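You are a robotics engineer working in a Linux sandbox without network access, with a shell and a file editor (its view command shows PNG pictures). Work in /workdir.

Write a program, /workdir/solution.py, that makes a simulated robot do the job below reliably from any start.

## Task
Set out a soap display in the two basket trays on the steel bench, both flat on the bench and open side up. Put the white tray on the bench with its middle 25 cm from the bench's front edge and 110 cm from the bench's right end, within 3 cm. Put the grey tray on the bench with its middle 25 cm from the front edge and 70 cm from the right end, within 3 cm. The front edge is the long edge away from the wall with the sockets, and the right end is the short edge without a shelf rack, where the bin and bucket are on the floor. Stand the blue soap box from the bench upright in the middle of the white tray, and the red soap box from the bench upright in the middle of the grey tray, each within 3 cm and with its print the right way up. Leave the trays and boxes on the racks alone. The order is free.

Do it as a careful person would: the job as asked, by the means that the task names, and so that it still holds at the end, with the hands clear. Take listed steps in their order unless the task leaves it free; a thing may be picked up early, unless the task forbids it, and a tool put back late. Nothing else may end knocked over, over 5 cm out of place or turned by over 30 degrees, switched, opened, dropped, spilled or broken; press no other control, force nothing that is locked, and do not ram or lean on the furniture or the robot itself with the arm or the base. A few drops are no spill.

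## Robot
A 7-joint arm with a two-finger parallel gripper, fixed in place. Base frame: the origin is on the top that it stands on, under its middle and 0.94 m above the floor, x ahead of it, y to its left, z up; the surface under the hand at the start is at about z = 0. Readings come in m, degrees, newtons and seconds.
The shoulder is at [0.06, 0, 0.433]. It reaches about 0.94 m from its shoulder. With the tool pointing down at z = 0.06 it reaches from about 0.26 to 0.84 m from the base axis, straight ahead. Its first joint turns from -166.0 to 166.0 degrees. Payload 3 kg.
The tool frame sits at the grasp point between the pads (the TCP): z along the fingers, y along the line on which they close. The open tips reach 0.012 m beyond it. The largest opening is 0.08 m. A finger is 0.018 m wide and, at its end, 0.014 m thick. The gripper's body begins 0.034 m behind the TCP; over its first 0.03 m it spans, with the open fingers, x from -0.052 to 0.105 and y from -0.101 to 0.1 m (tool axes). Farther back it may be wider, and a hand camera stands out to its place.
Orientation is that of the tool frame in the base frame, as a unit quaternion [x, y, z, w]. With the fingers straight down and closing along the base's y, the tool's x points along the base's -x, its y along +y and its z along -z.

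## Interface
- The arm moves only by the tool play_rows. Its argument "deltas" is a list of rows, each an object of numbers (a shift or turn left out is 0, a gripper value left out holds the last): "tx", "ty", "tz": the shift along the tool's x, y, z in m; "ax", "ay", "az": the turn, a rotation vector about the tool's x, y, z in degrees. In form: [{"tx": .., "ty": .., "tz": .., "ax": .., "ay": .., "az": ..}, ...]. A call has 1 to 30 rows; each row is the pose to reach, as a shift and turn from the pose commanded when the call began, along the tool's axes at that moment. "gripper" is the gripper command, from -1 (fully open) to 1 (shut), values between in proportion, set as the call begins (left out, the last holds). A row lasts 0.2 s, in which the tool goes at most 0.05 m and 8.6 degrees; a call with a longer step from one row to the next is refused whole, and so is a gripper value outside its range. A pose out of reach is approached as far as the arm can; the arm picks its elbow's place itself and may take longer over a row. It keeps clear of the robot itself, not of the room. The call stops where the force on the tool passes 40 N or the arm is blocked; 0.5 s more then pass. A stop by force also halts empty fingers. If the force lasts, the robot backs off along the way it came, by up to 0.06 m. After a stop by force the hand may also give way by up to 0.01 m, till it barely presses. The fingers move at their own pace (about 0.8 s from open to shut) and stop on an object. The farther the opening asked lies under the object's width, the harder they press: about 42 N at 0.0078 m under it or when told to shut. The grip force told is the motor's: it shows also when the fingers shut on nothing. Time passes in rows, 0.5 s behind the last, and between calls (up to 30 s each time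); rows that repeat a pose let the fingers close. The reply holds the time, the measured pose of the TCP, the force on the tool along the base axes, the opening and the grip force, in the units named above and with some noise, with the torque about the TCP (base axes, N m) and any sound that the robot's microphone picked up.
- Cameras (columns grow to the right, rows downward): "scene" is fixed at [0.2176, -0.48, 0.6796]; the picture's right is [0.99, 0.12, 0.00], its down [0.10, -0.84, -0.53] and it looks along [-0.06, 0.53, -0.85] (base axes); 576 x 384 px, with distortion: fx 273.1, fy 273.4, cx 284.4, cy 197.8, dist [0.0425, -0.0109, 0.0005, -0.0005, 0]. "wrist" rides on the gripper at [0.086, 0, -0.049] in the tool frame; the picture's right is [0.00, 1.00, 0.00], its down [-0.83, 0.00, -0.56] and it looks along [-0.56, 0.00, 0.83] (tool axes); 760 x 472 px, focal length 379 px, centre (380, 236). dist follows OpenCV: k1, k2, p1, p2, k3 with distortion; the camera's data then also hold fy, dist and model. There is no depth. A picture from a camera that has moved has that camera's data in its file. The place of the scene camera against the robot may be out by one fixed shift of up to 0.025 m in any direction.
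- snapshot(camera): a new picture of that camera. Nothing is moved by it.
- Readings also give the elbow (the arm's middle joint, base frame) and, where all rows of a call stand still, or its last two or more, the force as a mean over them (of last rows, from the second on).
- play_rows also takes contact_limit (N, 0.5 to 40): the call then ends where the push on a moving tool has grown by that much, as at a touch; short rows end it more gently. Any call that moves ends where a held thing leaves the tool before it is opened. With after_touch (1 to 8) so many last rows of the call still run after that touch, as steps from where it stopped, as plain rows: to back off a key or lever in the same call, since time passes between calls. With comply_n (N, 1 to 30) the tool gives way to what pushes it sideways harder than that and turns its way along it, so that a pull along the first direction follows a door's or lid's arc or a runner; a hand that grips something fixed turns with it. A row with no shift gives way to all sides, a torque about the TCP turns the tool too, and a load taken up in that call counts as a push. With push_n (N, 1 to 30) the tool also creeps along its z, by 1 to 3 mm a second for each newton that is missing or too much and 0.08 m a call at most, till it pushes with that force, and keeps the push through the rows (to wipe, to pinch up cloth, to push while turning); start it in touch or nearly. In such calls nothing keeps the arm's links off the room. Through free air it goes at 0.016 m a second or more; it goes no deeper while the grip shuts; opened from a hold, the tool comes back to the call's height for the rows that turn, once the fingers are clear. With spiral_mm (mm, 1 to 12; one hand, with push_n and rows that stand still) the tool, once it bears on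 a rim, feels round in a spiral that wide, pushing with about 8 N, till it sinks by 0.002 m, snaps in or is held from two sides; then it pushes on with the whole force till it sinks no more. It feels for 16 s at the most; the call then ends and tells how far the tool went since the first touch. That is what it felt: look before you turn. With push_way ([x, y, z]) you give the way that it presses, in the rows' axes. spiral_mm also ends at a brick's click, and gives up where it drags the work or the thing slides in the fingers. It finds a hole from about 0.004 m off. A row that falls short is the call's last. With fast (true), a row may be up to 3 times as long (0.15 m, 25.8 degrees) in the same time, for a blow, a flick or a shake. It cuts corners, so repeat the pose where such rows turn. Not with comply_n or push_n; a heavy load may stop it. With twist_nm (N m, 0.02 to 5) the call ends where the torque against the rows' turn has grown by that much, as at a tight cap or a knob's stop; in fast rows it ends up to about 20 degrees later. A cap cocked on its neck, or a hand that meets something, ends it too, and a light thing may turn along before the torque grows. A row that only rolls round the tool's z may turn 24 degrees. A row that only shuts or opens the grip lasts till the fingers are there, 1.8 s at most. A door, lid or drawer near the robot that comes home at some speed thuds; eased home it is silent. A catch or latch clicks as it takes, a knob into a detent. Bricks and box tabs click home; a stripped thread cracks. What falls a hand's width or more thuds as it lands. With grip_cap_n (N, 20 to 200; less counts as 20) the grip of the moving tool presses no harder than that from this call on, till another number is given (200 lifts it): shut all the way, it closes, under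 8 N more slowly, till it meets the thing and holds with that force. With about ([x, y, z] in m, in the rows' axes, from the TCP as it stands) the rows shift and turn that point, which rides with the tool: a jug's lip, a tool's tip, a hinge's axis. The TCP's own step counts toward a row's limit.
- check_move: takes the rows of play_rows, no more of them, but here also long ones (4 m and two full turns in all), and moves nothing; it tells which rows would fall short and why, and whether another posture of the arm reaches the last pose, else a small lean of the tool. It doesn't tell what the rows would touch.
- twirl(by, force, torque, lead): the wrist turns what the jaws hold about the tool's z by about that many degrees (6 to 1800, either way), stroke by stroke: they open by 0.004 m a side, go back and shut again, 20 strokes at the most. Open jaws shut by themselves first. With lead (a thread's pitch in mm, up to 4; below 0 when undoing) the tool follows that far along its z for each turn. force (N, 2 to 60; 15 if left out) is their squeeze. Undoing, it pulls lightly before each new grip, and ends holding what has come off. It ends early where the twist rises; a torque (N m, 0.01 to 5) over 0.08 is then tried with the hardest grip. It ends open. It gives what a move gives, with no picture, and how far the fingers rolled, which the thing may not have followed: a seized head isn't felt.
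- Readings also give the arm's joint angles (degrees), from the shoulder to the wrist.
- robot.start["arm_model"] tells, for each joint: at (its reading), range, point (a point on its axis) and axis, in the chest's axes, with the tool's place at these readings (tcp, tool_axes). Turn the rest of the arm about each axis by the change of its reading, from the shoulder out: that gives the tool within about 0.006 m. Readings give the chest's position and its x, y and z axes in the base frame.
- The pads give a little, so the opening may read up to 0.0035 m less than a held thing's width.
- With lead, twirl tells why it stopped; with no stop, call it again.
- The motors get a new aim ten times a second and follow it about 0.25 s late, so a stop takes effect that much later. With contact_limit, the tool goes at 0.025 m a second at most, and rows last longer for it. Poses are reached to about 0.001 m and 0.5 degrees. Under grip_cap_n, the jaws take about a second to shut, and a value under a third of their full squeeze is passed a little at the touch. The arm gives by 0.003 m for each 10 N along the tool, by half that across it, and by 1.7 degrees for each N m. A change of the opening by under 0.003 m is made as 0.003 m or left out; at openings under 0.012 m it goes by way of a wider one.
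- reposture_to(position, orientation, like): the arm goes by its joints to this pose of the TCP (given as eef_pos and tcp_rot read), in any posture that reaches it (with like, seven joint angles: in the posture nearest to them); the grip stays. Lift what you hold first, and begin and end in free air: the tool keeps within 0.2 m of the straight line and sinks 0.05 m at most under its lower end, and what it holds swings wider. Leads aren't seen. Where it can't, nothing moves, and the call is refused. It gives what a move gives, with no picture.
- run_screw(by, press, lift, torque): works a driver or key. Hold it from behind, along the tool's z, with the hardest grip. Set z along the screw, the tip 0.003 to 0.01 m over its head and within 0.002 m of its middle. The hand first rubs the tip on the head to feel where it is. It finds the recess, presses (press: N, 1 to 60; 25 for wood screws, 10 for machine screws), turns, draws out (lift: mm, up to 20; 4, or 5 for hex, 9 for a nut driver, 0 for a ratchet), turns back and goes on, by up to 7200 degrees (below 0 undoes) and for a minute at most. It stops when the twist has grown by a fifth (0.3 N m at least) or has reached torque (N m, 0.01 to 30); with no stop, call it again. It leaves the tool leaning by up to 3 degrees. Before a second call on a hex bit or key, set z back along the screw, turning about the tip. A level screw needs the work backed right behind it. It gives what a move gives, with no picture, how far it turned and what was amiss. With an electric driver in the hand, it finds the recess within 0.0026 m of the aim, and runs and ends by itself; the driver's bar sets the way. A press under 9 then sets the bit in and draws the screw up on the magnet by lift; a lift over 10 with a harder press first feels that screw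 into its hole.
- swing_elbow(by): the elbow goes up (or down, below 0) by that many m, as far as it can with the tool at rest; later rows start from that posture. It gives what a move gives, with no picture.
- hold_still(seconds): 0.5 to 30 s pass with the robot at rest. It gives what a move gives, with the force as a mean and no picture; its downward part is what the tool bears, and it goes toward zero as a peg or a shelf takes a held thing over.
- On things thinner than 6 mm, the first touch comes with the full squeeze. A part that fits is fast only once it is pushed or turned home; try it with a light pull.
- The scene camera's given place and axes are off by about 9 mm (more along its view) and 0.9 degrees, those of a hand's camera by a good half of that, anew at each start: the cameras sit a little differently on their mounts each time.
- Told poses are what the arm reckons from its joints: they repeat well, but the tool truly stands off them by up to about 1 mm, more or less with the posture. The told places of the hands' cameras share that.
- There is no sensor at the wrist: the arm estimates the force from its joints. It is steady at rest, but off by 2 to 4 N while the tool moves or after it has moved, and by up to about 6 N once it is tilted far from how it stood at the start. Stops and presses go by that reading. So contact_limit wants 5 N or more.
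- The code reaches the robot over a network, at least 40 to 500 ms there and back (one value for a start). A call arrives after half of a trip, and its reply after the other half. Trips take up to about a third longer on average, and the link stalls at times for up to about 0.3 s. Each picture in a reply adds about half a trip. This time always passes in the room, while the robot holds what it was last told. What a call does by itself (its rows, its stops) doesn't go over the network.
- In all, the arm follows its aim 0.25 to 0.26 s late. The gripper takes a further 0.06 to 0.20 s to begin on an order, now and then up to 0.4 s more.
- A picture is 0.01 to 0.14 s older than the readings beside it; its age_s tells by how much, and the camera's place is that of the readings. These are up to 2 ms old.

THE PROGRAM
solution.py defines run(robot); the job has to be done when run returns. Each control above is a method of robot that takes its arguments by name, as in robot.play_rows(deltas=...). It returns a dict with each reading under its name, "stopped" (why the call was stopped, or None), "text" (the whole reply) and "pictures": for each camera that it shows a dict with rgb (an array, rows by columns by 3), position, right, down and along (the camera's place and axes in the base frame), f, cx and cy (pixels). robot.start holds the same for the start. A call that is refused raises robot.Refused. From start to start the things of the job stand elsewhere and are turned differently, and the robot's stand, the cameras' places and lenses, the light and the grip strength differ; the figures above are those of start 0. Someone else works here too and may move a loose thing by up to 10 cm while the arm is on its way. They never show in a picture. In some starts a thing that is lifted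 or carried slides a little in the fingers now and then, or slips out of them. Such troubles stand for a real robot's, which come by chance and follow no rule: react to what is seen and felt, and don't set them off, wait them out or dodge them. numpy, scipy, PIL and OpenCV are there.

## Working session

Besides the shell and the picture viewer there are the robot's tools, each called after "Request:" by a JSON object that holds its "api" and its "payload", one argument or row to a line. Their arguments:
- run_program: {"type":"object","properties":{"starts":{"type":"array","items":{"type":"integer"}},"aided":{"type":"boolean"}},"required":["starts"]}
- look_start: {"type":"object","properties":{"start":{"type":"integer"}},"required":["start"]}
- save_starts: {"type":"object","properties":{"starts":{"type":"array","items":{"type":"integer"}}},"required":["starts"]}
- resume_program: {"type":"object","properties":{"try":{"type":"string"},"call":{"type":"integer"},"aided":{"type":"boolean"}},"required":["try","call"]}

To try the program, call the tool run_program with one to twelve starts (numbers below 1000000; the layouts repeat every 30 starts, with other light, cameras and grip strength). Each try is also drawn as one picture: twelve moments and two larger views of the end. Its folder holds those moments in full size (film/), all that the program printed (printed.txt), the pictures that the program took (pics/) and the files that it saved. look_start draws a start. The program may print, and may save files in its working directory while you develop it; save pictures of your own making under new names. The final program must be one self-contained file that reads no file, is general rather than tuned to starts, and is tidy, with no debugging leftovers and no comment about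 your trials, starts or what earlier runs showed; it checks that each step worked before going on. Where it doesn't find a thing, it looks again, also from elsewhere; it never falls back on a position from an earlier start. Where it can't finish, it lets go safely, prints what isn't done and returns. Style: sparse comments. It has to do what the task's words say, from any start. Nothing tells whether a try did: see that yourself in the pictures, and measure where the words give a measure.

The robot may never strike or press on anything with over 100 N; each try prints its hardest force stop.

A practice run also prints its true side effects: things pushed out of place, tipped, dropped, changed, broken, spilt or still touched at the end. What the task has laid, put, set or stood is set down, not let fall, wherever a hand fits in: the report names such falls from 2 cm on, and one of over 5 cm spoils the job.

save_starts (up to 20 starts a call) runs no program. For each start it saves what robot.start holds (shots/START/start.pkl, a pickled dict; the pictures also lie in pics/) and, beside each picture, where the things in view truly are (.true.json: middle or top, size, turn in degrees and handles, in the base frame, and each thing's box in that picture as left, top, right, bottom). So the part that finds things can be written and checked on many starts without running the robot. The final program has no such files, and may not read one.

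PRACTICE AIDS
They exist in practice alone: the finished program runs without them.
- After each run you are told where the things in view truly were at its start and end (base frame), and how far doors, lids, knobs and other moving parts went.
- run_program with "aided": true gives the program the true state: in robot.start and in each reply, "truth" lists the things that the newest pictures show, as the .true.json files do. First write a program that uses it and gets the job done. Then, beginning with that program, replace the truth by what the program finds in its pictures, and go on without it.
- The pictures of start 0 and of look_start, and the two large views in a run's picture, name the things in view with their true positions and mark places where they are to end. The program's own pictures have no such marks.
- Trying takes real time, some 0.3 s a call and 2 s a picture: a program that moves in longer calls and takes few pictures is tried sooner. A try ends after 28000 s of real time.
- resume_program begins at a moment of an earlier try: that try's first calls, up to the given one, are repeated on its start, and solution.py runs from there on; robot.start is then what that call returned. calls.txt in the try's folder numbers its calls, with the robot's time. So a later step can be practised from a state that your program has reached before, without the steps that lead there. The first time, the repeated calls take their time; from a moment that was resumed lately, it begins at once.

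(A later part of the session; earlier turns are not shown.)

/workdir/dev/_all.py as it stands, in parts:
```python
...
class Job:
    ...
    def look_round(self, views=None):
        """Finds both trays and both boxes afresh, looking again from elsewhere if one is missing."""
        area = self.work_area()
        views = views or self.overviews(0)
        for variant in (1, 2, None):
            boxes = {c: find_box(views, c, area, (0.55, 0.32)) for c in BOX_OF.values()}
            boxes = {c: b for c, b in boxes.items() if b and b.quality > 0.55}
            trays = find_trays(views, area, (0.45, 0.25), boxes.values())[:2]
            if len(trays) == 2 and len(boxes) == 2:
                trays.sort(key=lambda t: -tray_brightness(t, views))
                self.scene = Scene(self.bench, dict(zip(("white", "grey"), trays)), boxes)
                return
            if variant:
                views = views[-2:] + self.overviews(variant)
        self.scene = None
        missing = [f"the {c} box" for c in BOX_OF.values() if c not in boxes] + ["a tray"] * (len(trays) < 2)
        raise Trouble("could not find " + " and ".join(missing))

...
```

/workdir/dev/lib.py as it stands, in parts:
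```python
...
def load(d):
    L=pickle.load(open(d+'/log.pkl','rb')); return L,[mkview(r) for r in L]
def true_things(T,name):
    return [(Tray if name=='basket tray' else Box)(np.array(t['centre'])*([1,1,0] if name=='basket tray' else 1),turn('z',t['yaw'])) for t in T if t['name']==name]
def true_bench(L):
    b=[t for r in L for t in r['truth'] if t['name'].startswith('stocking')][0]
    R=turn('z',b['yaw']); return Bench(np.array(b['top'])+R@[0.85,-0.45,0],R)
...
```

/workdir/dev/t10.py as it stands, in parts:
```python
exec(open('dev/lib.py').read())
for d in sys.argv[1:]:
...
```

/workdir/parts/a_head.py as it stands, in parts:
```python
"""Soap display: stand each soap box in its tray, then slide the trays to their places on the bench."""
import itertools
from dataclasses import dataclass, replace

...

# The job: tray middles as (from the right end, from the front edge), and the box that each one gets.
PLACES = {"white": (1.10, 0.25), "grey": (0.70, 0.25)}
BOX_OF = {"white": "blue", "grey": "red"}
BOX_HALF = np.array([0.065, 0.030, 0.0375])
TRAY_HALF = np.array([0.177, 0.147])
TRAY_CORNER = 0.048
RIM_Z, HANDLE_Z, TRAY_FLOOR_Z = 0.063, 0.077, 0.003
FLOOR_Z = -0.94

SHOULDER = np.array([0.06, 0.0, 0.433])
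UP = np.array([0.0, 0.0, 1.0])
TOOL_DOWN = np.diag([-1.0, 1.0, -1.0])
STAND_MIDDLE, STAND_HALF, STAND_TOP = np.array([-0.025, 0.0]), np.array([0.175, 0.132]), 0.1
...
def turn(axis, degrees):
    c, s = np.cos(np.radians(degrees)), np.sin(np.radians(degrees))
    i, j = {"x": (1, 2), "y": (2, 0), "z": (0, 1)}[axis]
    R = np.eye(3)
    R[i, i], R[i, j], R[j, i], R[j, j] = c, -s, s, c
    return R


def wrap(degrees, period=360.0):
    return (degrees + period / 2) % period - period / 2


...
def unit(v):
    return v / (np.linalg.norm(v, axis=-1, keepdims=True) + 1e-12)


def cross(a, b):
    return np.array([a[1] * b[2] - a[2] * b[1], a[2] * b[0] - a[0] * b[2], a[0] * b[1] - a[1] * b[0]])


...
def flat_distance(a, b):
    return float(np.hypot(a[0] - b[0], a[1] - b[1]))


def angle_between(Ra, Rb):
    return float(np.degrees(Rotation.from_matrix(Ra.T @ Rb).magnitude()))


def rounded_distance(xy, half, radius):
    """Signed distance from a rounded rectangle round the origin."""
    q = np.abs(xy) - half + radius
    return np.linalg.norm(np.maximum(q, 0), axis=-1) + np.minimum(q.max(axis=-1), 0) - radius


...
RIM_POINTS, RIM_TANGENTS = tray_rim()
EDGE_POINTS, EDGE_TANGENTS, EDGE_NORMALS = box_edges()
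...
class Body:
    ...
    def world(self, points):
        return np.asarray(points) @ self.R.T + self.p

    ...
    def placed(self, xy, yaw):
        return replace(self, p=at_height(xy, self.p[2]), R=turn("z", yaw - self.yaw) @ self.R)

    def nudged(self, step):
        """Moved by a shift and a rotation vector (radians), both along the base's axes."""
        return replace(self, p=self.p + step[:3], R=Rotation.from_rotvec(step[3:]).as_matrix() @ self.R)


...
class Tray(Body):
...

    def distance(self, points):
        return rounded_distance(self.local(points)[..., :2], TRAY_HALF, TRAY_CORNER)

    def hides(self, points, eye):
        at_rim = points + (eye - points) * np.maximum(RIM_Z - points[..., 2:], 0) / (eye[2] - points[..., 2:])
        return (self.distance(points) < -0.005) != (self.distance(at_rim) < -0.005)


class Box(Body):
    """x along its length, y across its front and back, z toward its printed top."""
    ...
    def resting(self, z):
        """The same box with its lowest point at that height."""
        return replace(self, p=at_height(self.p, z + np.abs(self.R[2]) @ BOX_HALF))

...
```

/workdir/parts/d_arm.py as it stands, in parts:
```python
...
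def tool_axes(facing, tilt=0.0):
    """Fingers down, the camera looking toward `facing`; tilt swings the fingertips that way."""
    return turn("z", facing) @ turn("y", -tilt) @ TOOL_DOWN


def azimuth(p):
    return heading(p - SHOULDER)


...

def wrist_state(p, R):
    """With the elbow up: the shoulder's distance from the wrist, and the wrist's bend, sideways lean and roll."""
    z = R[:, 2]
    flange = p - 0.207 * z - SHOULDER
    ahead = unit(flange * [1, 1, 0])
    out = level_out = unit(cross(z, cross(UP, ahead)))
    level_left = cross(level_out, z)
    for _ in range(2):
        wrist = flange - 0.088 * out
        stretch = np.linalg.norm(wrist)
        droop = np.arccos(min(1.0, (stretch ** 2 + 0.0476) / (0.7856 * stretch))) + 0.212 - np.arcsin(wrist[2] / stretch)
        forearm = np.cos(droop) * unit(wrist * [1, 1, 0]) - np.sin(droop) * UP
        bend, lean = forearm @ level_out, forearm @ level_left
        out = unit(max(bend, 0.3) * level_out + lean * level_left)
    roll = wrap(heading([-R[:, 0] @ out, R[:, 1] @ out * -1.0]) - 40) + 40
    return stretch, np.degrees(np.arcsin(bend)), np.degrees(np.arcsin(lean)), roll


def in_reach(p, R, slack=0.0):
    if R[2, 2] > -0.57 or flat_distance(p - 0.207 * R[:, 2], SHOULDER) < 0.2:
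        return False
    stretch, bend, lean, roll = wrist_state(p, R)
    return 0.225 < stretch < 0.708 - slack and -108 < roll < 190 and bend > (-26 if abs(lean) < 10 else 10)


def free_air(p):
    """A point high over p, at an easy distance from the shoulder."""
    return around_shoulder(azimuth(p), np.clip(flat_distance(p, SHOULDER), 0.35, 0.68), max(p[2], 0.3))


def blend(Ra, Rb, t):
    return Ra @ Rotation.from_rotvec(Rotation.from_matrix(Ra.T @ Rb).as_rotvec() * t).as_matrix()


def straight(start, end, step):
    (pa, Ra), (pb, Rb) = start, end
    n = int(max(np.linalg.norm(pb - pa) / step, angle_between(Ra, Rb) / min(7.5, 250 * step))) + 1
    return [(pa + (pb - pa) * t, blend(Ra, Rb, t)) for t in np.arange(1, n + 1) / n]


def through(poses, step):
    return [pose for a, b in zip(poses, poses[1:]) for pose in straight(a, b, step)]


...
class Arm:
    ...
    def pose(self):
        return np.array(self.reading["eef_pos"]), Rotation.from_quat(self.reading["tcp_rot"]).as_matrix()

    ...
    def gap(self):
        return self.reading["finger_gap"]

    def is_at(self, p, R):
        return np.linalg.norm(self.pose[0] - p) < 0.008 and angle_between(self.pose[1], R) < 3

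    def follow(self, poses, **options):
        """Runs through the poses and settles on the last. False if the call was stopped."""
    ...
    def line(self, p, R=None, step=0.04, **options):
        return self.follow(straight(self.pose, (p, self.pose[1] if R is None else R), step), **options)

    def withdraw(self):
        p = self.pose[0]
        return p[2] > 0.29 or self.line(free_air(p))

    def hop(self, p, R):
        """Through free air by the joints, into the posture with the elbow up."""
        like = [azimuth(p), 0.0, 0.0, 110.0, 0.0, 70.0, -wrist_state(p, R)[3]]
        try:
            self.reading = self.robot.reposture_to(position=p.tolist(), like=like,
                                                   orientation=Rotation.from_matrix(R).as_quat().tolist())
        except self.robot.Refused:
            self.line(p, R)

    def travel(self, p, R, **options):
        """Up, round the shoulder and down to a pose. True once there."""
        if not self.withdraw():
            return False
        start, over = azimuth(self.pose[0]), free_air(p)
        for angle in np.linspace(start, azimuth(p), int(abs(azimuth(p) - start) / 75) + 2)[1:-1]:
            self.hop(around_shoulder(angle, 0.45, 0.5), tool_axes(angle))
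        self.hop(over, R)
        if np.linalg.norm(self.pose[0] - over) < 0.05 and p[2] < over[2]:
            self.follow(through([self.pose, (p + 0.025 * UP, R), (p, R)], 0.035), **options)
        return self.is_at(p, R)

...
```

View /workdir/start0/pics/000_scene.png

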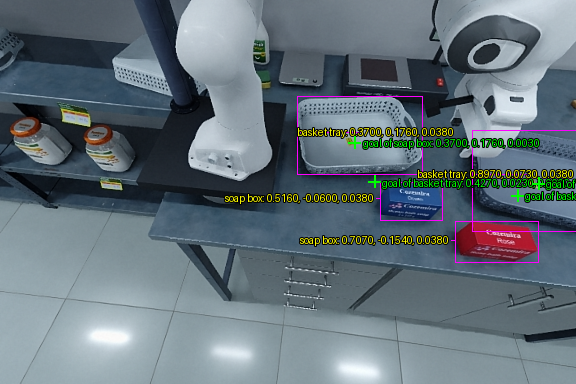

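```bash
cd /workdir && cp -r parts /tmp/parts_v2 && python3 - <<'E'
import re
s=open('parts/a_head.py').read()
s=s.replace('''def cross(a, b):
    return np.array([a[1] * b[2] - a[2] * b[1], a[2] * b[0] - a[0] * b[2], a[0] * b[1] - a[1] * b[0]])
''','''def dot(a, b):
    return np.sum(a * b, axis=-1, keepdims=True)
''')
s=s.replace('''def rounded_distance(xy''','''def blend(Ra, Rb, t):
    return Ra @ Rotation.from_rotvec(Rotation.from_matrix(Ra.T @ Rb).as_rotvec() * t).as_matrix()


def rounded_distance(xy''')
s=s.replace('''    def nudged(self, step):''','''    def way_to(self, target, step, degrees):
        n = 2 + int(max(flat_distance(self.p, target.p) / step, angle_between(self.R, target.R) / degrees))
        return [replace(self, p=self.p + (target.p - self.p) * t, R=blend(self.R, target.R, t)) for t in np.linspace(0, 1, n)]

    def nudged(self, step):''')
s=s.replace('''    def hides(self, points, eye):
        at_rim''','''    def gap(self, points):
        """How far the points keep from its slanted wall."""
        local = self.local(points)
        distance = rounded_distance(local[..., :2], TRAY_HALF, TRAY_CORNER)
        top = np.where(np.abs(local[..., 1]) < 0.075, HANDLE_Z, RIM_Z)
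        inset = 0.004 + 0.33 * np.maximum(RIM_Z - local[..., 2], 0)
        return np.maximum(np.maximum(distance, -distance - inset), local[..., 2] - top)

    def hides(self, points, eye):
        at_rim''')
s=s.replace('''    def distance(self, points):
        return rounded_distance(self.local(points), BOX_HALF, 0.0)''','''    def gap(self, points):
        return rounded_distance(self.local(points), BOX_HALF, 0.0)''')
s=s.replace('''SHOULDER = np.array([0.06, 0.0, 0.433])
''','''SHOULDER = np.array([0.06, 0.0, 0.433])
UPPER_ARM, FOREARM, FOREARM_KINK, WRIST_OFFSET, HAND_LENGTH = 0.3266, 0.3928, 0.212, 0.088, 0.207
''')
s=s.replace('''FLOOR_Z = -0.94
''','''FLOOR_Z = -0.94
BACK_ROW_Y, BACK_ROW_Z = 0.58, 0.22  # the strip along the wall is taken by other things
''')
open('parts/a_head.py','w').write(s)

s=open('parts/d_arm.py').read()
a=s.index('def wrist_state'); b=s.index('def free_air')
s=s[:a]+'''def wrist_state(p, R):
    """With the elbow up: the shoulder's distance from the wrist, and the wrist's bend, sideways lean and roll."""
    z = R[..., 2]
    flange = p - HAND_LENGTH * z - SHOULDER
    out = level_out = unit(np.cross(z, np.cross(UP, flange)))
    level_left = np.cross(level_out, z)
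    for _ in range(2):
        wrist = flange - WRIST_OFFSET * out
        stretch = np.sqrt(dot(wrist, wrist))
        cosine = (stretch ** 2 + FOREARM ** 2 - UPPER_ARM ** 2) / (2 * FOREARM * stretch)
        droop = np.arccos(np.minimum(cosine, 1)) + FOREARM_KINK - np.arcsin(wrist[..., 2:] / stretch)
        forearm = np.cos(droop) * unit(wrist * [1, 1, 0]) - np.sin(droop) * UP
        bend, lean = dot(forearm, level_out), dot(forearm, level_left)
        out = unit(np.maximum(bend, 0.3) * level_out + lean * level_left)
    roll = wrap(np.degrees(np.arctan2(-dot(R[..., 1], out), -dot(R[..., 0], out))) - 40) + 40
    return stretch[..., 0], np.degrees(np.arcsin(bend[..., 0])), np.degrees(np.arcsin(lean[..., 0])), roll[..., 0]


def in_reach(p, R, slack=0.0):
    stretch, bend, lean, roll = wrist_state(p, R)
    off_axis = np.linalg.norm((p - HAND_LENGTH * R[..., 2] - SHOULDER)[..., :2], axis=-1)
    return ((R[..., 2, 2] < -0.57) & (off_axis > 0.2 + slack) & (stretch > 0.225 + slack) & (stretch < 0.708 - slack)
            & (roll > -108) & (roll < 190) & (bend > np.where(np.abs(lean) < 10, -26, 10)))


def untilted(R):
    return Rotation.align_vectors(-UP, R[:, 2])[0].as_matrix() @ R


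'''+s[b:]
a=s.index('def blend'); b=s.index('def straight')
s=s[:a]+s[b:]
s=s.replace('''        p = self.pose[0]
        return p[2] > 0.29 or self.line(free_air(p))''','''        p, R = self.pose
        return p[2] > 0.29 or self.follow(through([(p, R), (p + 0.04 * UP, R), (free_air(p), untilted(R))], 0.04))''')
s=s.replace("-wrist_state(p, R)[3]]","-float(wrist_state(p, R)[3])]")
s=s.replace('''        self.hop(over, R)
        if np.linalg.norm(self.pose[0] - over) < 0.05 and p[2] < over[2]:
            self.follow(through([self.pose, (p + 0.025 * UP, R), (p, R)], 0.035), **options)
        return self.is_at(p, R)''','''        if p[2] == over[2]:
            self.hop(over, R)
        else:
            self.hop(over, untilted(R))
            if np.linalg.norm(self.pose[0] - over) < 0.05:
                self.follow(through([self.pose, (p + 0.04 * UP, R), (p, R)], 0.035), **options)
        return self.is_at(p, R)''')
open('parts/d_arm.py','w').write(s)
E
grep -n "cross(" parts/*.py | grep -v np.cross
cat > parts/e_plan.py <<'E'
# ---------------------------------------------------------------- grips

def hand_points(opening):
    """Points of the fingers, the hand's body, the camera and the wrist in the tool frame, each with its padding."""
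    fingers = [(x, side * (opening / 2 + share * thickness), z, 0.0) for side in (-1, 1) for x in (-0.009, 0.009)
               for z, thickness in ((0.012, 0.014), (0.0, 0.016), (-0.012, 0.02), (-0.024, 0.025)) for share in (0, 1)]
    outline = [(x, y) for x in (-0.026, 0.026) for y in np.linspace(-0.096, 0.096, 13)]
    outline += [(x, y) for x in (-0.047, 0.048, 0.066, 0.083, 0.1) for y in (-0.02, 0.0, 0.02)]
    body = [(x, y, z, 0.005) for x, y in outline for z in (-0.039, -0.058, -0.078)]
    wrist = [(*(radius * turn("z", angle)[:2, 0]), z, 0.015) for angle in range(0, 360, 30)
             for radius, z in ((0.04, -0.11), (0.04, -0.15), (0.09, -0.21))]
    return np.array(fingers + body + wrist)


PADDING = hand_points(0.0)[:, 3]


@dataclass
class Grips:
    """Hand poses in a thing's own frame, the best first. Depth is how far the TCP goes past its top."""
    p: np.ndarray
    R: np.ndarray
    opening: np.ndarray
    depth: np.ndarray
    cost: np.ndarray
    points: np.ndarray

    @classmethod
    def listed(cls, grips):
        p, R, opening, depth, cost = map(np.array, zip(*sorted(grips, key=lambda g: g[4])))
        hands = {width: hand_points(width)[:, :3] for width in set(opening)}
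        return cls(p, R, opening, depth, cost, np.array([hands[w] for w in opening]) @ R.transpose(0, 2, 1) + p[:, None])

    def __getitem__(self, which):
        return Grips(*(values[which] for values in vars(self).values()))

    def __len__(self):
        return self.cost.size

    def on(self, thing):
        return thing.world(self.p), thing.R @ self.R


def rim_grips():
    """Pinches of a tray's rim; the long sides are best."""
    grips = []
    for side, flip in itertools.product((0, 180), (0, 180)):
        around = turn("z", side)
        grips += [(around @ [x, TRAY_HALF[1] - 0.006, RIM_Z - 0.009], around @ tool_axes(flip), 0.04, 0.009, 3 * abs(x))
                  for x in (0.0, -0.05, 0.05, -0.09, 0.09, -0.115, 0.115)]
        grips += [(around @ [TRAY_HALF[0], 0, HANDLE_Z - 0.011], around @ turn("y", lean) @ tool_axes(90 + flip),
                   0.04, 0.011, 1.0 + lean / 50) for lean in (0, 18)]
    return Grips.listed(grips)


def box_grips():
    """Grips across a box's thickness or height: over a face, or over an edge so that it can be tipped."""
    grips = []
    axes = np.vstack([np.eye(3), -np.eye(3)])
    for across, normal in itertools.product(axes, axes):
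        if across[0] or across @ normal:
            continue
        along = np.cross(across, normal)
        half = np.abs(along) @ BOX_HALF
        entries = [(tilt, offset, abs(tilt) / 8 + 40 * abs(offset)) for tilt in range(-24, 25, 6)
                   for offset in (0.0, -0.04, 0.04) if abs(offset) < half - 0.02]
        entries += [(tilt, -np.sign(tilt) * half, 5 + abs(abs(tilt) - 45) / 18) for tilt in (-36, 36, 45)]
        for (tilt, offset, cost), (depth, shallow), (opening, tight) in itertools.product(
                entries, ((0.026, 0), (0.018, 0.3), (0.01, 1), (0.002, 2)), ((0.08, 0), (0.068, 1.5)) if across[1] else ((0.08, 1.5),)):
            z = np.sin(np.radians(tilt)) * along - np.cos(np.radians(tilt)) * normal
            p = normal * BOX_HALF + offset * along + depth * (z if abs(tilt) > 30 else -normal)
            if abs(tilt) < 30 or depth > 0.015:
                grips.append((p, np.column_stack([np.cross(across, z), across, z]), opening, depth, cost + shallow + tight))
    grips = Grips.listed(grips)
    return grips[(rounded_distance(grips.points, BOX_HALF, 0.0) - PADDING).min(axis=1) > 0.002]


RIM_GRIPS, BOX_GRIPS = rim_grips(), box_grips()


# ---------------------------------------------------------------- planning

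def stand_distance(points):
    return rounded_distance(points[..., :2] - STAND_MIDDLE, STAND_HALF, 0.0)


def aim(bench, name):
    """A tray's place, moved off the robot's stand if it would touch that."""
    goal = bench.goal(name)
    missing = np.clip(0.006 - stand_distance(goal.world(RIM_POINTS)).min(), 0, 0.016)
    return goal.placed(goal.p + [missing, 0, 0], goal.yaw)


@dataclass
class Scene:
    """The trays and boxes by colour. `failed` lists hand poses that did not work; a foreseen scene needs `slack`."""
    bench: Bench
    things: dict
    failed: list
    slack: float = 0.0

    def others(self, name):
        return [thing for n, thing in self.things.items() if n != name]

    def carried_by(self, name):
        return [n for n in BOX_OF.values() if name in PLACES and self.things[name].distance(self.things[n].p) < -0.02]

    def moved(self, name, place, slack=0.0):
        old, things = self.things[name], {**self.things, name: place}
        for n in self.carried_by(name):
            things[n] = replace(things[n], p=place.world(old.local(things[n].p)), R=place.R @ old.R.T @ things[n].R)
        return replace(self, things=things, slack=max(slack, self.slack))

    def tray_placed(self, name, within):
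        tray, goal = self.things[name], aim(self.bench, name)
        return flat_distance(tray.p, goal.p) < within and abs(wrap(tray.yaw - goal.yaw, 180)) < 400 * within

    def box_placed(self, name, within):
        return self.things[name].upright and flat_distance(self.things[name].p, self.things[TRAY_OF[name]].p) < within

    def gaps(self, name, points):
        """How far each point keeps from everything but the named thing and the bench top."""
        z = points[..., 2]
        return np.min([np.maximum(stand_distance(points), z - STAND_TOP),
                       np.maximum(BACK_ROW_Y - self.bench.local(points)[..., 1], z - BACK_ROW_Z)]
                      + [thing.gap(points) for thing in self.others(name)], axis=0)

    def box_room(self, name, box):
        return float(self.gaps(name, box.world(EDGE_POINTS[::2])).min())

    def tray_room(self, name, tray):
        """How much room a tray has toward each thing that it must not run into."""
        rim, riding = tray.world(RIM_POINTS[::2]), self.carried_by(name)
        gaps = [self.things[n].distance(rim).min() for n in PLACES if n != name]
        gaps += [tray.distance(self.things[n].world(EDGE_POINTS[::4])).min() for n in TRAY_OF if n not in riding]
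        return np.array(gaps + [stand_distance(rim).min() + 0.008])

    def reachable(self, grips, thing):
        grips = grips[grips.R[:, :, 2] @ thing.R[2] < -0.57]
        p, R = grips.on(thing)
        good = in_reach(p, R, self.slack) & in_reach(p - 0.07 * R[..., 2], R)
        for failed_p, failed_R in self.failed:
            good &= (np.linalg.norm(p - failed_p, axis=1) > 0.015) | (np.sum(R * failed_R, axis=(1, 2)) < 2.98)
        return grips[good]

    def clear(self, grips, name):
        margin = (0.007 if name in PLACES else 0.003) + 0.4 * self.slack
        for part in (PADDING == 0, PADDING > 0):
            points = self.things[name].world(grips.points[:, part])
            grips = grips[(np.minimum(self.gaps(name, points), points[..., 2]) - PADDING[part] > margin).all(axis=1)]
        return grips

    def lasting(self, grips, name, path):
        """The grips that stay in reach and clear of everything while the thing goes along the path."""
        for place in path:
            grips = grips and self.reachable(grips, place)
        for place in path:
            grips = grips and self.moved(name, place).clear(grips, name)
        return grips


@dataclass
class Step:
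    """Take the named thing with this grip and bring it along the path, from where it is to where it is to be."""
    name: str
    grip: Grips
    path: list
    cost: float


def carry_path(scene, name, target):
    """A box's way to the target: in from the bench's edge first, then only as high as it needs to go."""
    box = scene.things[name]
    start = lifted = box.resting(box.bottom + 0.012)
    inward = np.r_[0.005 * scene.bench.R[:, 1], 0, 0, 0]
    while scene.bench.local(start.p)[1] < 0.1 and scene.box_room(name, start.nudged(inward)) > 0.01:
        start = start.nudged(inward)
    needed = np.clip(scene.box_room(name, lifted), 0.002, 0.012)
    for height in (0.02, 0.05, HANDLE_Z + 0.02, 0.15):
        over = [place.resting(height) for place in start.way_to(target, 0.03, 12)]
        if all(scene.box_room(name, place) >= needed for place in over):
            return [box, lifted, start] + over + [target]
    return None


def plan_carry(scene, name, targets, limit):
    """The cheapest way, if any is under the limit, to set a box down at one of the (target, extra cost) pairs."""
    box, best = scene.things[name], None
    at_box = scene.reachable(BOX_GRIPS, box)
    for target, extra in targets:
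        grips = scene.reachable(at_box[at_box.cost + extra < limit], target)
        if (grips and scene.bench.local(target.world(EDGE_POINTS))[:, 1].min() > 0.02 and scene.box_room(name, target) > 0.008
                and (grips := scene.lasting(grips, name, [box, target]))
                and (path := carry_path(scene, name, target)) and (grips := scene.lasting(grips, name, path[1:-1]))):
            limit = grips.cost[0] + extra
            best = Step(name, grips[0], path, limit)
    return best


def plan_box(scene, name, limit):
    """A box's next step: to its tray's middle if it is upright, else a quarter turn on the way to that."""
    box, tray = scene.things[name], scene.things[TRAY_OF[name]]
    if box.upright:
        targets = [(box.placed(tray.p, box.yaw + wrap(yaw - box.yaw, 180)), extra)
                   for yaw, extra in ((tray.yaw, 0), (azimuth(tray.p), 3), (box.yaw, 4))]
    else:
        axis = "z" if abs(box.R[2, 1]) > 0.7 else "y"
        targets = [(replace(box, R=turn("z", yaw) @ box.R @ turn(axis, way)), abs(yaw) / 90)
                   for yaw in sorted(range(-165, 180, 15), key=abs) for way in (-90, 90)]
        targets = [(target, extra) for target, extra in targets if target.upright or abs(target.R[2, 0]) > 0.7]
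    return plan_carry(scene, name, [(target.resting(TRAY_FLOOR_Z), extra) for target, extra in targets], limit)


def plan_slide(scene, name, target, limit):
    """A straight slide of a tray to the target, held by its rim; None if something is in the way."""
    tray = scene.things[name]
    path = tray.way_to(tray.placed(target.p, tray.yaw + wrap(target.yaw - tray.yaw, 180)), 0.03, 6)
    needed = np.minimum(0.012, scene.tray_room(name, tray) - 0.002)
    if any((scene.tray_room(name, place) < needed).any() for place in path[:0:-1]):
        return None
    extra = 1 + 3 * flat_distance(tray.p, target.p)
    grips = scene.lasting(RIM_GRIPS[RIM_GRIPS.cost + extra < limit], name, path)
    if not grips:
        return None
    grip = grips[np.argmin(grips.cost + 0.5 * scene.bench.local(tray.world(grips.p))[:, 1])]
    return Step(name, grip, path, grip.cost + extra)


def plan_trays(scene, limit):
    """The first of the slides that bring the trays to their places, in the order that is easiest."""
    best = None
    for order in itertools.permutations(n for n in PLACES if not scene.tray_placed(n, 0.01)):
        state, steps = scene, []
        for name in order:
            if step := plan_slide(state, name, aim(scene.bench, name), limit):
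                steps.append(step)
                state = state.moved(name, step.path[-1])
        if steps and len(steps) == len(order) and sum(s.cost for s in steps) < limit:
            limit = sum(s.cost for s in steps)
            best = replace(steps[0], cost=limit)
    return best


def spare_places(scene):
    """(least cost, name, place) to put a thing for a while, within the area that the trays cover now or at the end."""
    bench, places = scene.bench, []
    covered = np.vstack([bench.local(t.world(RIM_POINTS)) for n in PLACES for t in (bench.goal(n), scene.things[n])])
    low, high = covered.min(axis=0) - [0.04, 0.005, 1], covered.max(axis=0) + [0.04, 0.02, 1]
    shifts = (0.0, -0.03, 0.03, -0.06, 0.06, -0.09, 0.09, -0.13, 0.13, -0.18, 0.18)
    for name in PLACES:
        tray = scene.things[name]
        for place in [aim(bench, name)] + [tray.placed(tray.p + bench.R @ [dx, dy, 0], yaw)
                                           for dx, dy, yaw in itertools.product(shifts, shifts, (bench.yaw, tray.yaw))]:
            rim = bench.local(place.world(RIM_POINTS[::4]))
            if (rim > low).all() and (rim < high).all() and (scene.tray_room(name, place) > 0.012).all():
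                places.append((1 + 3 * flat_distance(place.p, tray.p), name, place))
    rests = [scene.things[n].world([x, 0, 0]) for n in PLACES for x in (0.0, -0.04, 0.04)]
    rests += [bench.goal(n).world([x, y, 0]) for n in PLACES for x in (-0.15, -0.05, 0.05, 0.15) for y in (-0.14, -0.06, 0.04)]
    for name in (n for n in TRAY_OF if not scene.box_placed(n, 0.014)):
        box = scene.things[name]
        for rest, yaw in itertools.product(rests, range(0, 180, 30)):
            place = box.placed(rest, box.yaw + wrap(bench.yaw + yaw - box.yaw, 180)).resting(TRAY_FLOOR_Z)
            if scene.box_room(name, place) > 0.02:
                places.append((2.5 + 3 * flat_distance(rest, box.p) + abs(wrap(place.yaw - box.yaw)) / 300, name, place))
    return sorted(places, key=lambda entry: entry[0])


def plan_move(scene, least, name, place, limit):
    if name in PLACES:
        return plan_slide(scene, name, place, limit)
    return plan_carry(scene, name, [(place, least)], limit)


def after_one_move(scene, plan, limit=np.inf):
    """The move that makes room for the plan at the least cost in all."""
    best = None
    for least, name, place in spare_places(scene):
        if least >= limit:
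            break
        if ((then := plan(scene.moved(name, place, 0.005), limit=limit - least))
                and (step := plan_move(scene, least, name, place, limit - then.cost))):
            limit = step.cost + then.cost
            best = step
    return best


def after_two_moves(scene, plan):
    places = spare_places(scene)
    for least, name, place in places[::-max(1, len(places) // 40)]:
        if (step := plan_move(scene, least, name, place, np.inf)) and after_one_move(scene.moved(name, place, 0.005), plan):
            return step
    return None


def next_step(scene, waiting):
    """What to do next, given the boxes that are yet to be stood in their trays."""
    waiting = sorted(waiting, key=lambda n: (scene.things[n].upright, flat_distance(scene.things[TRAY_OF[n]].p, SHOULDER)))
    plans = [(partial(plan_box, name=n), scene.things[n].upright) for n in waiting] or [(plan_trays, False)]
    for plan, choosy in plans:
        step = plan(scene, limit=np.inf)
        if step is None or (choosy and step.cost > 1.5):
            step = after_one_move(scene, plan, step.cost - 0.3 if step else np.inf) or step
        if step:
            return step
    return next(filter(None, (after_two_moves(scene, plan) for plan, _ in plans)), None)


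E
sed -i 's/^BOX_OF = .*/TRAY_OF = {"blue": "white", "red": "grey"}/; s/^from dataclasses import dataclass, replace/&\nfrom functools import partial/; s/and the box that each one gets\./and the tray that each box goes in./' parts/a_head.py
sed -i 's/BOX_OF.values()/TRAY_OF/' parts/e_plan.py
cat > dev/t8.py <<'E'
exec(open('dev/lib.py').read())
import json
def truth_scene(s):
    T=[t for c in('scene','wrist') for t in json.load(open(f'shots/{s}/pics/000_{c}.true.json'))['things']]
    if s in(13,17): T.append(dict(name='stocking',top={13:[0.677,0.273,0],17:[0.634,0.247,0]}[s],yaw={13:0,17:-135}[s]))
    B=true_bench([dict(truth=T)])
    u=lambda n:sorted({tuple(t.p):t for t in true_things(T,n)}.values(),key=lambda t:B.local(t.p)[0])
    return Scene(B,{**dict(zip(PLACES,u('basket tray'))),**dict(zip(('blue','red'),u('soap box')))},[])
def stance(b): return 'U' if b.upright else 'EL D'[int(np.argmax(np.abs(b.R[2])))].replace(' ','D')
def describe(sc,st):
    a,b=st.path[0],st.path[-1]; d=sc.bench.R.T@(b.p-a.p)
    if st.name in PLACES:
        g=sc.bench.R.T@a.R@st.grip.p
        return f'S{st.name[0]}({d[0]*100:.0f},{d[1]*100:.0f})@({g[0]*100:.0f},{g[1]*100:.0f})'
    R=st.grip.on(a)[1]
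    return f'{st.name[0]}{stance(a)}{stance(b)}t{np.degrees(np.arccos(min(1,-R[2,2]))):.0f}d{st.grip.depth*1000:.0f}'+('n' if st.grip.opening<0.08 else '')+f'h{st.path[3].bottom*100:.0f}'+('' if sc.moved(st.name,b).box_placed(st.name,0.014) else f'({d[0]*100:.0f},{d[1]*100:.0f})')
def simulate(sc,rng=None,n=14):
    out=[]
    for _ in range(n):
        waiting=[n for n in TRAY_OF if not sc.box_placed(n,0.014)]
        if not waiting and all(sc.tray_placed(n,0.01) for n in PLACES): return True,out
        st=next_step(sc,waiting)
        if st is None: return False,out
        out.append(describe(sc,st)); end=st.path[-1]
        if rng: end=end.placed(end.p+rng.normal(0,0.002,3),end.yaw+rng.normal(0,0.7))
        sc=sc.moved(st.name,end)
    return False,out
if __name__=='__main__':
  print(len(BOX_GRIPS))
  for s in range(30):
    t0=time.time(); ok,out=simulate(truth_scene(s)); print(s,ok,' '.join(out),round(time.time()-t0,1),flush=True)
E
timeout 550 python3 dev/t8.py
```

```text
1476
0 True bUUt0d26h10 Sg(-9,0)@(-7,-13) rUUt0d26h10 Sg(2,-5)@(-7,-13) Sw(6,-15)@(2,-14) 0.8
1 True rUUt0d26h10 Sw(6,0)@(7,-13) bUUt0d26h10 Sw(-5,-10)@(9,-14) Sg(-6,-14)@(-2,-14) 0.8
2 True bUUt0d26h10 rUUt6d26h10 Sw(1,-18)@(2,-14) Sg(-4,-11)@(-2,-14) 0.3
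3 True bUUt0d26h10 Sg(-6,0)@(-2,-14) rUUt0d26h10 Sw(2,-16)@(2,-14) Sg(-1,-15)@(-0,-14) 0.5
4 True bUUt0d26h10 Sg(-6,0)@(-2,-14) rUUt0d26h10 Sw(3,-15)@(2,-14) Sg(-2,-7)@(-0,-14) 0.5
5 True bUUt0d26h10 Sg(-6,0)@(-7,-13) rUUt0d26h10 Sw(0,-9)@(2,-14) Sg(-2,-7)@(-0,-14) 0.7
6 True rUUt0d26h10 bUUt6d26h10 Sw(-1,-9)@(11,-12) Sg(-5,-5)@(-2,-14) 0.4
7 True rUUt0d26h10 Sw(6,-6)@(7,-13) bUUt6d26h10 Sw(-6,-11)@(5,-14) Sg(-6,-8)@(-2,-14) 0.6
8 True bUUt0d26h10 Sg(-9,3)@(-7,-13) rUUt6d26h10 Sw(3,-7)@(2,-14) Sg(2,-8)@(-0,-14) 0.6
9 True bUUt0d26h10 Sg(-9,3)@(-11,-12) rUUt0d26h10 Sw(5,-17)@(2,-14) Sg(1,-7)@(-5,-14) 0.9
10 True bUUt0d26h10 Sg(-9,-0)@(-7,-13) rUUt0d26h10 Sg(5,-9)@(-5,-14) Sw(8,-6)@(2,-14) 0.7
11 True bUUt0d26h10 Sg(-9,0)@(-7,-13) rUUt0d26h10 Sg(5,-13)@(-0,-14) Sw(9,-17)@(2,-14) 1.1
12 True rUUt0d26h10 Sw(9,-3)@(7,-13) bUUt0d26h10 Sw(-8,-6)@(9,-14) Sg(-7,-10)@(-2,-14) 0.7
13 True bUUt0d26h10 Sg(-9,3)@(-7,-13) rUUt0d26h10 Sw(0,-14)@(2,-14) Sg(2,-12)@(-0,-14) 0.7
14 True bUUt6d26h10 Sg(-6,0)@(-7,-13) rUUt6d26h10 Sw(8,-10)@(2,-14) Sg(1,-15)@(-5,-14) 0.8
15 True bUUt0d26h10 Sg(-9,0)@(-7,-13) rUUt0d26h10 Sw(6,-15)@(2,-14) Sg(3,-11)@(-5,-14) 0.9
16 True bUUt0d26h10 Sg(-6,3)@(-2,-14) rUUt0d26h10 Sw(0,-16)@(2,-14) Sg(-2,-4)@(-2,-14) 0.6
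17 True rUUt0d26h10 Sw(6,-3)@(7,-13) bUUt6d26h10 Sw(-7,-13)@(11,-12) Sg(-6,-15)@(-2,-14) 0.5
18 True bUUt0d26h10 Sg(-6,-3)@(-7,-13) rUUt0d26h10 Sg(3,-8)@(-5,-14) Sw(9,-9)@(2,-14) 0.8
19 True bUUt0d26h10 Sg(-6,0)@(-2,-14) rUUt0d26h10 Sw(1,-10)@(2,-14) Sg(-2,-15)@(-0,-14) 0.4
20 True bUUt0d26h10 rUUt0d26h10 Sw(-3,-8)@(7,-13) Sg(-8,-6)@(-2,-14) 0.3
21 True bUUt0d26h10 rUUt0d26h10 Sw(2,-15)@(2,-14) Sg(-8,-4)@(-7,-13) 0.5
22 True bUUt0d26h10 Sg(-6,0)@(-2,-14) rUUt0d26h10 Sg(4,-12)@(-0,-14) Sw(6,-11)@(2,-14) 0.5
23 True bUUt0d26h10 Sg(-6,-6)@(-7,-13) rUUt0d26h10 Sg(3,-9)@(-0,-14) Sw(5,-14)@(2,-14) 0.9
24 True rUUt0d26h10 bUUt6d26h10 Sw(-6,-12)@(11,-12) Sg(-8,-15)@(-2,-14) 0.4
25 True bUUt0d26nh10 Sg(-6,-6)@(-7,-13) rUUt0d26h10 Sw(9,-4)@(2,-14) Sg(3,-8)@(-0,-14) 0.9
26 True bUUt0d26h10 Sg(-9,0)@(-7,-13) rUUt0d26h10 Sw(7,-14)@(2,-14) Sg(3,-11)@(-5,-14) 0.9
27 True bUUt0d26h10 Sg(-9,0)@(-7,-13) rUUt0d26h10 Sg(4,-8)@(-0,-14) Sw(8,-14)@(2,-14) 1.0
28 True bUUt0d26h10 Sg(-6,0)@(-2,-14) rUUt0d26h10 Sw(-2,-7)@(2,-14) Sg(-2,-6)@(-0,-14) 0.4
29 True bUUt0d26h10 rUUt6d26h10 Sw(0,-17)@(2,-14) Sg(-5,-10)@(-2,-14) 0.3
```

```bash
cd /workdir && cat > dev/t11.py <<'E'
import sys
_a=sys.argv[1:]; __name__='x'
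exec(open('dev/t8.py').read())
mode,seed,N=_a[0],int(_a[1]),int(_a[2])
def make(k):
    rng=np.random.default_rng(k); s=k%30; sc=truth_scene(s)
    # advance to a random box step
    states=[]; cur=sc
    for _ in range(6):
        w=[n for n in TRAY_OF if not cur.box_placed(n,0.014)]
        if not w: break
        st=next_step(cur,w)
        if st.name in TRAY_OF: states.append((cur,st))
        cur=cur.moved(st.name,st.path[-1])
    cur,st=states[rng.integers(len(states))]; name=st.name; box=cur.things[name]
    for _ in range(1000):
        if mode=='move':
            b=box.placed(box.p+rng.uniform(0.04,0.1)*turn('z',rng.uniform(0,360))[:,0],box.yaw+rng.uniform(-20,20))
            if cur.box_room(name,b)>0.003 and cur.bench.local(b.world(EDGE_POINTS))[:,1].min()>0.0 and all(cur.things[n].distance(b.p)>0 for n in PLACES): break
        else:
            q=st.path[rng.integers(3,len(st.path))]
            stn={'up':[np.eye(3)],'lie':[turn('x',90),turn('x',-90)],'odd':[turn('y',90),turn('y',-90),turn('x',180)]}[mode]
            b=Box(q.p+rng.normal(0,0.035,3),turn('z',q.yaw+rng.normal(0,25))@stn[rng.integers(len(stn))]).resting(0.002)
            r=cur.box_room(name,b)
            if -0.001<r<0.02 and cur.bench.local(b.world(EDGE_POINTS))[:,1].min()>0.0: break
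    return s,name,cur.moved(name,b),rng
bad=0
for k in range(seed,seed+N):
    s,name,sc,rng=make(k); t0=time.time(); ok,out=simulate(sc,rng); bad+=not ok; dt=time.time()-t0
    b=sc.things[name]
    if not ok or dt>8 or len(out)>8 or len(_a)>3: print(k,s,name,stance(b),'in' if sc.things[TRAY_OF[name]].distance(b.p)<0 else 'out',f'room {sc.box_room(name,b)*1000:.0f} r{flat_distance(b.p,SHOULDER):.2f}',ok,' '.join(o for o in out),round(dt,1),flush=True)
print(mode,'bad',bad,'of',N)
E
export OMP_NUM_THREADS=1 OPENBLAS_NUM_THREADS=1
(timeout 550 python3 dev/t11.py move 0 120 > /tmp/m.txt 2>&1; timeout 300 python3 dev/t11.py up 0 60 >> /tmp/m.txt 2>&1 ) & timeout 550 python3 dev/t11.py lie 0 30 v > /tmp/l.txt 2>&1; wait; cat /tmp/m.txt; cut -c1-170 /tmp/l.txt
```

```text
move bad 0 of 120
up bad 0 of 60
0 0 red L in room 18 r0.80 True rLLt6d26h2(-8,-4) rLEt36d18h2(0,0) rEUt36d26h2(0,0) rUUt0d26h2 Sg(2,-5)@(-7,-13) Sw(6,-15)@(2,-14) 3.4
1 1 red L in room -0 r0.41 True rLLt0d26h10(-0,-22) rLEt45d26h2(0,0) rEEt0d26h2(-10,-0) rEUt45d26h2(0,0) rUUt0d26h10 Sw(6,0)@(7,-13) bUUt0d26h10 Sw(-5,-10)@(9,-14) Sg(-6,
2 2 red L out room 0 r0.62 True rLLt0d26h10(-16,-5) rLEt45d26h2(0,0) rEEt0d26h2(-0,-0) rEUt45d26h2(0,0) rUUt6d26h10 Sw(1,-18)@(2,-14) Sg(-4,-11)@(-2,-14) 4.7
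3 3 red L out room -0 r0.63 True rLLt0d18h10(-6,-9) rLEt45d26h2(0,0) rEEt0d26h2(0,1) rEUt45d26h2(0,0) rUUt0d26h10 Sw(2,-16)@(2,-14) Sg(-1,-15)@(-0,-14) 4.4
4 4 red L out room 8 r0.74 True Sg(0,9)@(-9,-14) rLEt36d26h2(0,0) rEEt0d26h2(-7,0) rEUt45d26h2(0,0) rUUt0d26h10 Sw(3,-15)@(2,-14) Sg(-2,-16)@(-0,-14) 3.9
5 5 red L in room 19 r0.69 True rLLt0d26h2(6,3) rLEt45d18h2(0,0) rEUt36d26h2 Sw(0,-9)@(2,-14) Sg(-2,-7)@(-0,-14) 2.0
6 6 red L out room 19 r0.44 True Sg(-0,6)@(6,-15) rLEt36d26h2(0,0) rEUt45d26h2(0,0) rUUt0d26h10 bUUt6d26h10 Sw(-1,-9)@(11,-12) Sg(-5,-11)@(-2,-14) 3.2
7 7 blue L in room 14 r0.80 True bLLt6d18h2(4,-4) bLEt45d18h2(0,0) bEEt0d18h2(-4,-0) bEUt45d26h2 Sw(-6,-11)@(5,-14) Sg(-6,-8)@(-2,-14) 3.8
8 8 red L in room 15 r0.76 True rLLt0d26h10(-23,-16) rLEt36d26h2(0,0) rEEt0d26h2(-0,0) rEUt45d26h2(0,0) rUUt6d26h10 Sw(3,-7)@(2,-14) Sg(2,-8)@(-0,-14) 2.6
9 9 blue L in room 3 r0.36 True bLEt36d26h2(0,0) bEEt0d26h10(9,-25) bEUt45d26h2(0,0) bUUt0d26h10 Sg(-9,3)@(-11,-12) rUUt0d26h10 Sw(5,-17)@(2,-14) Sg(1,-7)@(-5,-14) 3.7
10 10 red L in room -0 r0.72 True rLLt0d26h10(-18,-16) rLEt36d26h2(0,0) rEUt45d26h2(0,0) rUUt0d26h10 Sg(5,-9)@(-5,-14) Sw(8,-6)@(2,-14) 1.9
11 11 blue L in room 5 r0.41 True bLLt0d26h10(9,-26) bLEt45d26h2(0,0) bEEt0d26h2(0,0) bEUt45d26h2(0,0) bUUt0d26h10 Sg(-9,0)@(-7,-13) rUUt0d26h10 Sg(5,-13)@(-0,-14) Sw(9,-
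12 12 blue L out room 3 r0.75 True bLLt0d2h10(27,0) bLEt45d26h2(0,0) bEUt45d26h2(0,0) bUUt0d26h10 Sw(-8,-6)@(9,-14) Sg(-7,-10)@(-2,-14) 1.8
13 13 red L in room 19 r0.84 True rLEt45d26h2(0,0) rEEt24d2h10(-20,-26) rEUt45d26h2(0,0) rUUt0d26h10 Sw(0,-14)@(2,-14) Sg(2,-12)@(-0,-14) 2.1
14 14 blue L in room 3 r0.27 True bLLt6d18h2(-2,7) bLEt45d26h2(0,0) bEUt45d26h2(0,0) bUUt6d26h2 Sg(-6,0)@(-7,-13) rUUt6d26h10 Sw(8,-10)@(2,-14) Sg(1,-15)@(-5,-14) 7.5
15 15 red L in room 15 r0.82 True rLEt45d26h2(0,0) rEEt18d18h10(-20,-25) rEUt45d26h2(0,0) rUUt0d26h10 Sw(6,-15)@(2,-14) Sg(3,-11)@(-5,-14) 2.4
16 16 red L in room 12 r0.72 True rLLt0d26h10(-35,-15) rLEt45d26h2(0,0) rEUt45d26h2(0,0) rUUt0d26h10 Sw(0,-16)@(2,-14) Sg(-2,-4)@(-2,-14) 2.5
17 17 blue L in room 10 r0.73 True bLLt0d26h10(12,-33) bLEt45d26h2(0,0) bEUt36d18h2(0,0) bUUt6d26h10 Sw(-7,-13)@(11,-12) Sg(-6,-15)@(-2,-14) 2.8
18 18 red L out room 20 r0.71 True Sg(0,3)@(-12,-14) rLEt36d26h2(0,0) rEUt36d26h2(0,0) rUUt0d18h10 Sg(3,-11)@(-5,-14) Sw(9,-9)@(2,-14) 1.7
19 19 red L in room 1 r0.73 True rLLt0d18h10(-17,-22) rLEt45d26h2(0,0) rEUt36d26h2(0,0) rUUt0d26h10 Sw(1,-10)@(2,-14) Sg(-2,-15)@(-0,-14) 2.9
20 20 red L in room 10 r0.75 True rLLt0d26h10(-22,-13) rLEt36d26h2(0,0) rEEt0d26h2(-0,-0) rEUt45d18h2(0,0) rUUt0d26h10 Sw(-3,-8)@(7,-13) Sg(-8,-6)@(-2,-14) 2.9
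21 21 blue L out room 6 r0.39 True bLEt45d26h2(0,0) bEUt45d18h5(0,0) bUUt0d26h10 rUUt0d26h10 Sw(2,-15)@(2,-14) Sg(-8,-4)@(-7,-13) 0.6
22 22 red L in room 10 r0.72 True rLLt0d26h10(-17,-22) rLEt45d26h2(0,0) rEEt0d26h2(-0,0) rEUt45d26h2(0,0) rUUt0d26h10 Sg(4,-12)@(-0,-14) Sw(6,-11)@(2,-14) 4.1
23 23 blue L in room 14 r0.40 True bLLt0d26h2(-6,5) bLEt36d18h2(0,0) Sw(0,-6)@(7,-13) bEUt45d26h2(0,0) bUUt0d26h2 Sg(-6,-6)@(-7,-13) rUUt0d26h10 Sw(5,-8)@(-0,-14) Sg(3,-9
24 24 red L in room 14 r0.46 True Sg(0,-6)@(2,-15) rLEt45d26h2(0,0) rEEt0d26h2(-2,-2) rEUt45d26h2(0,0) rUUt0d26h2 bUUt6d26h10 Sw(-6,-12)@(11,-12) Sg(-8,-9)@(-0,-14) 5.6
25 25 red L out room 1 r0.76 True rLEt36d26h10(0,0) rEEt0d26h2(-4,-0) rEUt54d26h5(0,0) rUUt0d26h10 Sw(9,-4)@(2,-14) Sg(3,-8)@(-0,-14) 1.0
26 26 red L out room -0 r0.69 True rLLt0d26h10(-7,-5) rLEt36d26h2(0,0) rEEt0d26h2(0,0) rEUt45d26h2(0,0) rUUt0d26h10 Sw(7,-14)@(2,-14) Sg(3,-11)@(-5,-14) 4.0
27 27 blue L in room 11 r0.43 True bLLt0d26h10(5,-24) bLEt45d26h2(0,0) bEUt45d26h2(0,0) bUUt0d26h10 Sg(-9,0)@(-7,-13) rUUt0d26h10 Sg(4,-8)@(0,-14) Sw(8,-14)@(2,-14) 9.2
28 28 red L in room 12 r0.68 True rLLt0d26h2(7,4) rLEt45d18h2(0,0) rEEt0d26h10(-27,-20) rEUt45d26h2(0,0) rUUt0d26h10 Sw(-2,-7)@(2,-14) Sg(-2,-6)@(-0,-14) 2.4
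29 29 red L in room 10 r0.75 True rLLt0d26h10(-25,-31) rLEt45d26h2(0,0) rEEt0d26h2(-0,1) rEUt45d26h2(0,0) rUUt6d26h10 Sw(0,-17)@(2,-14) Sg(-5,-10)@(-2,-14) 5.4
lie bad 0 of 30
```

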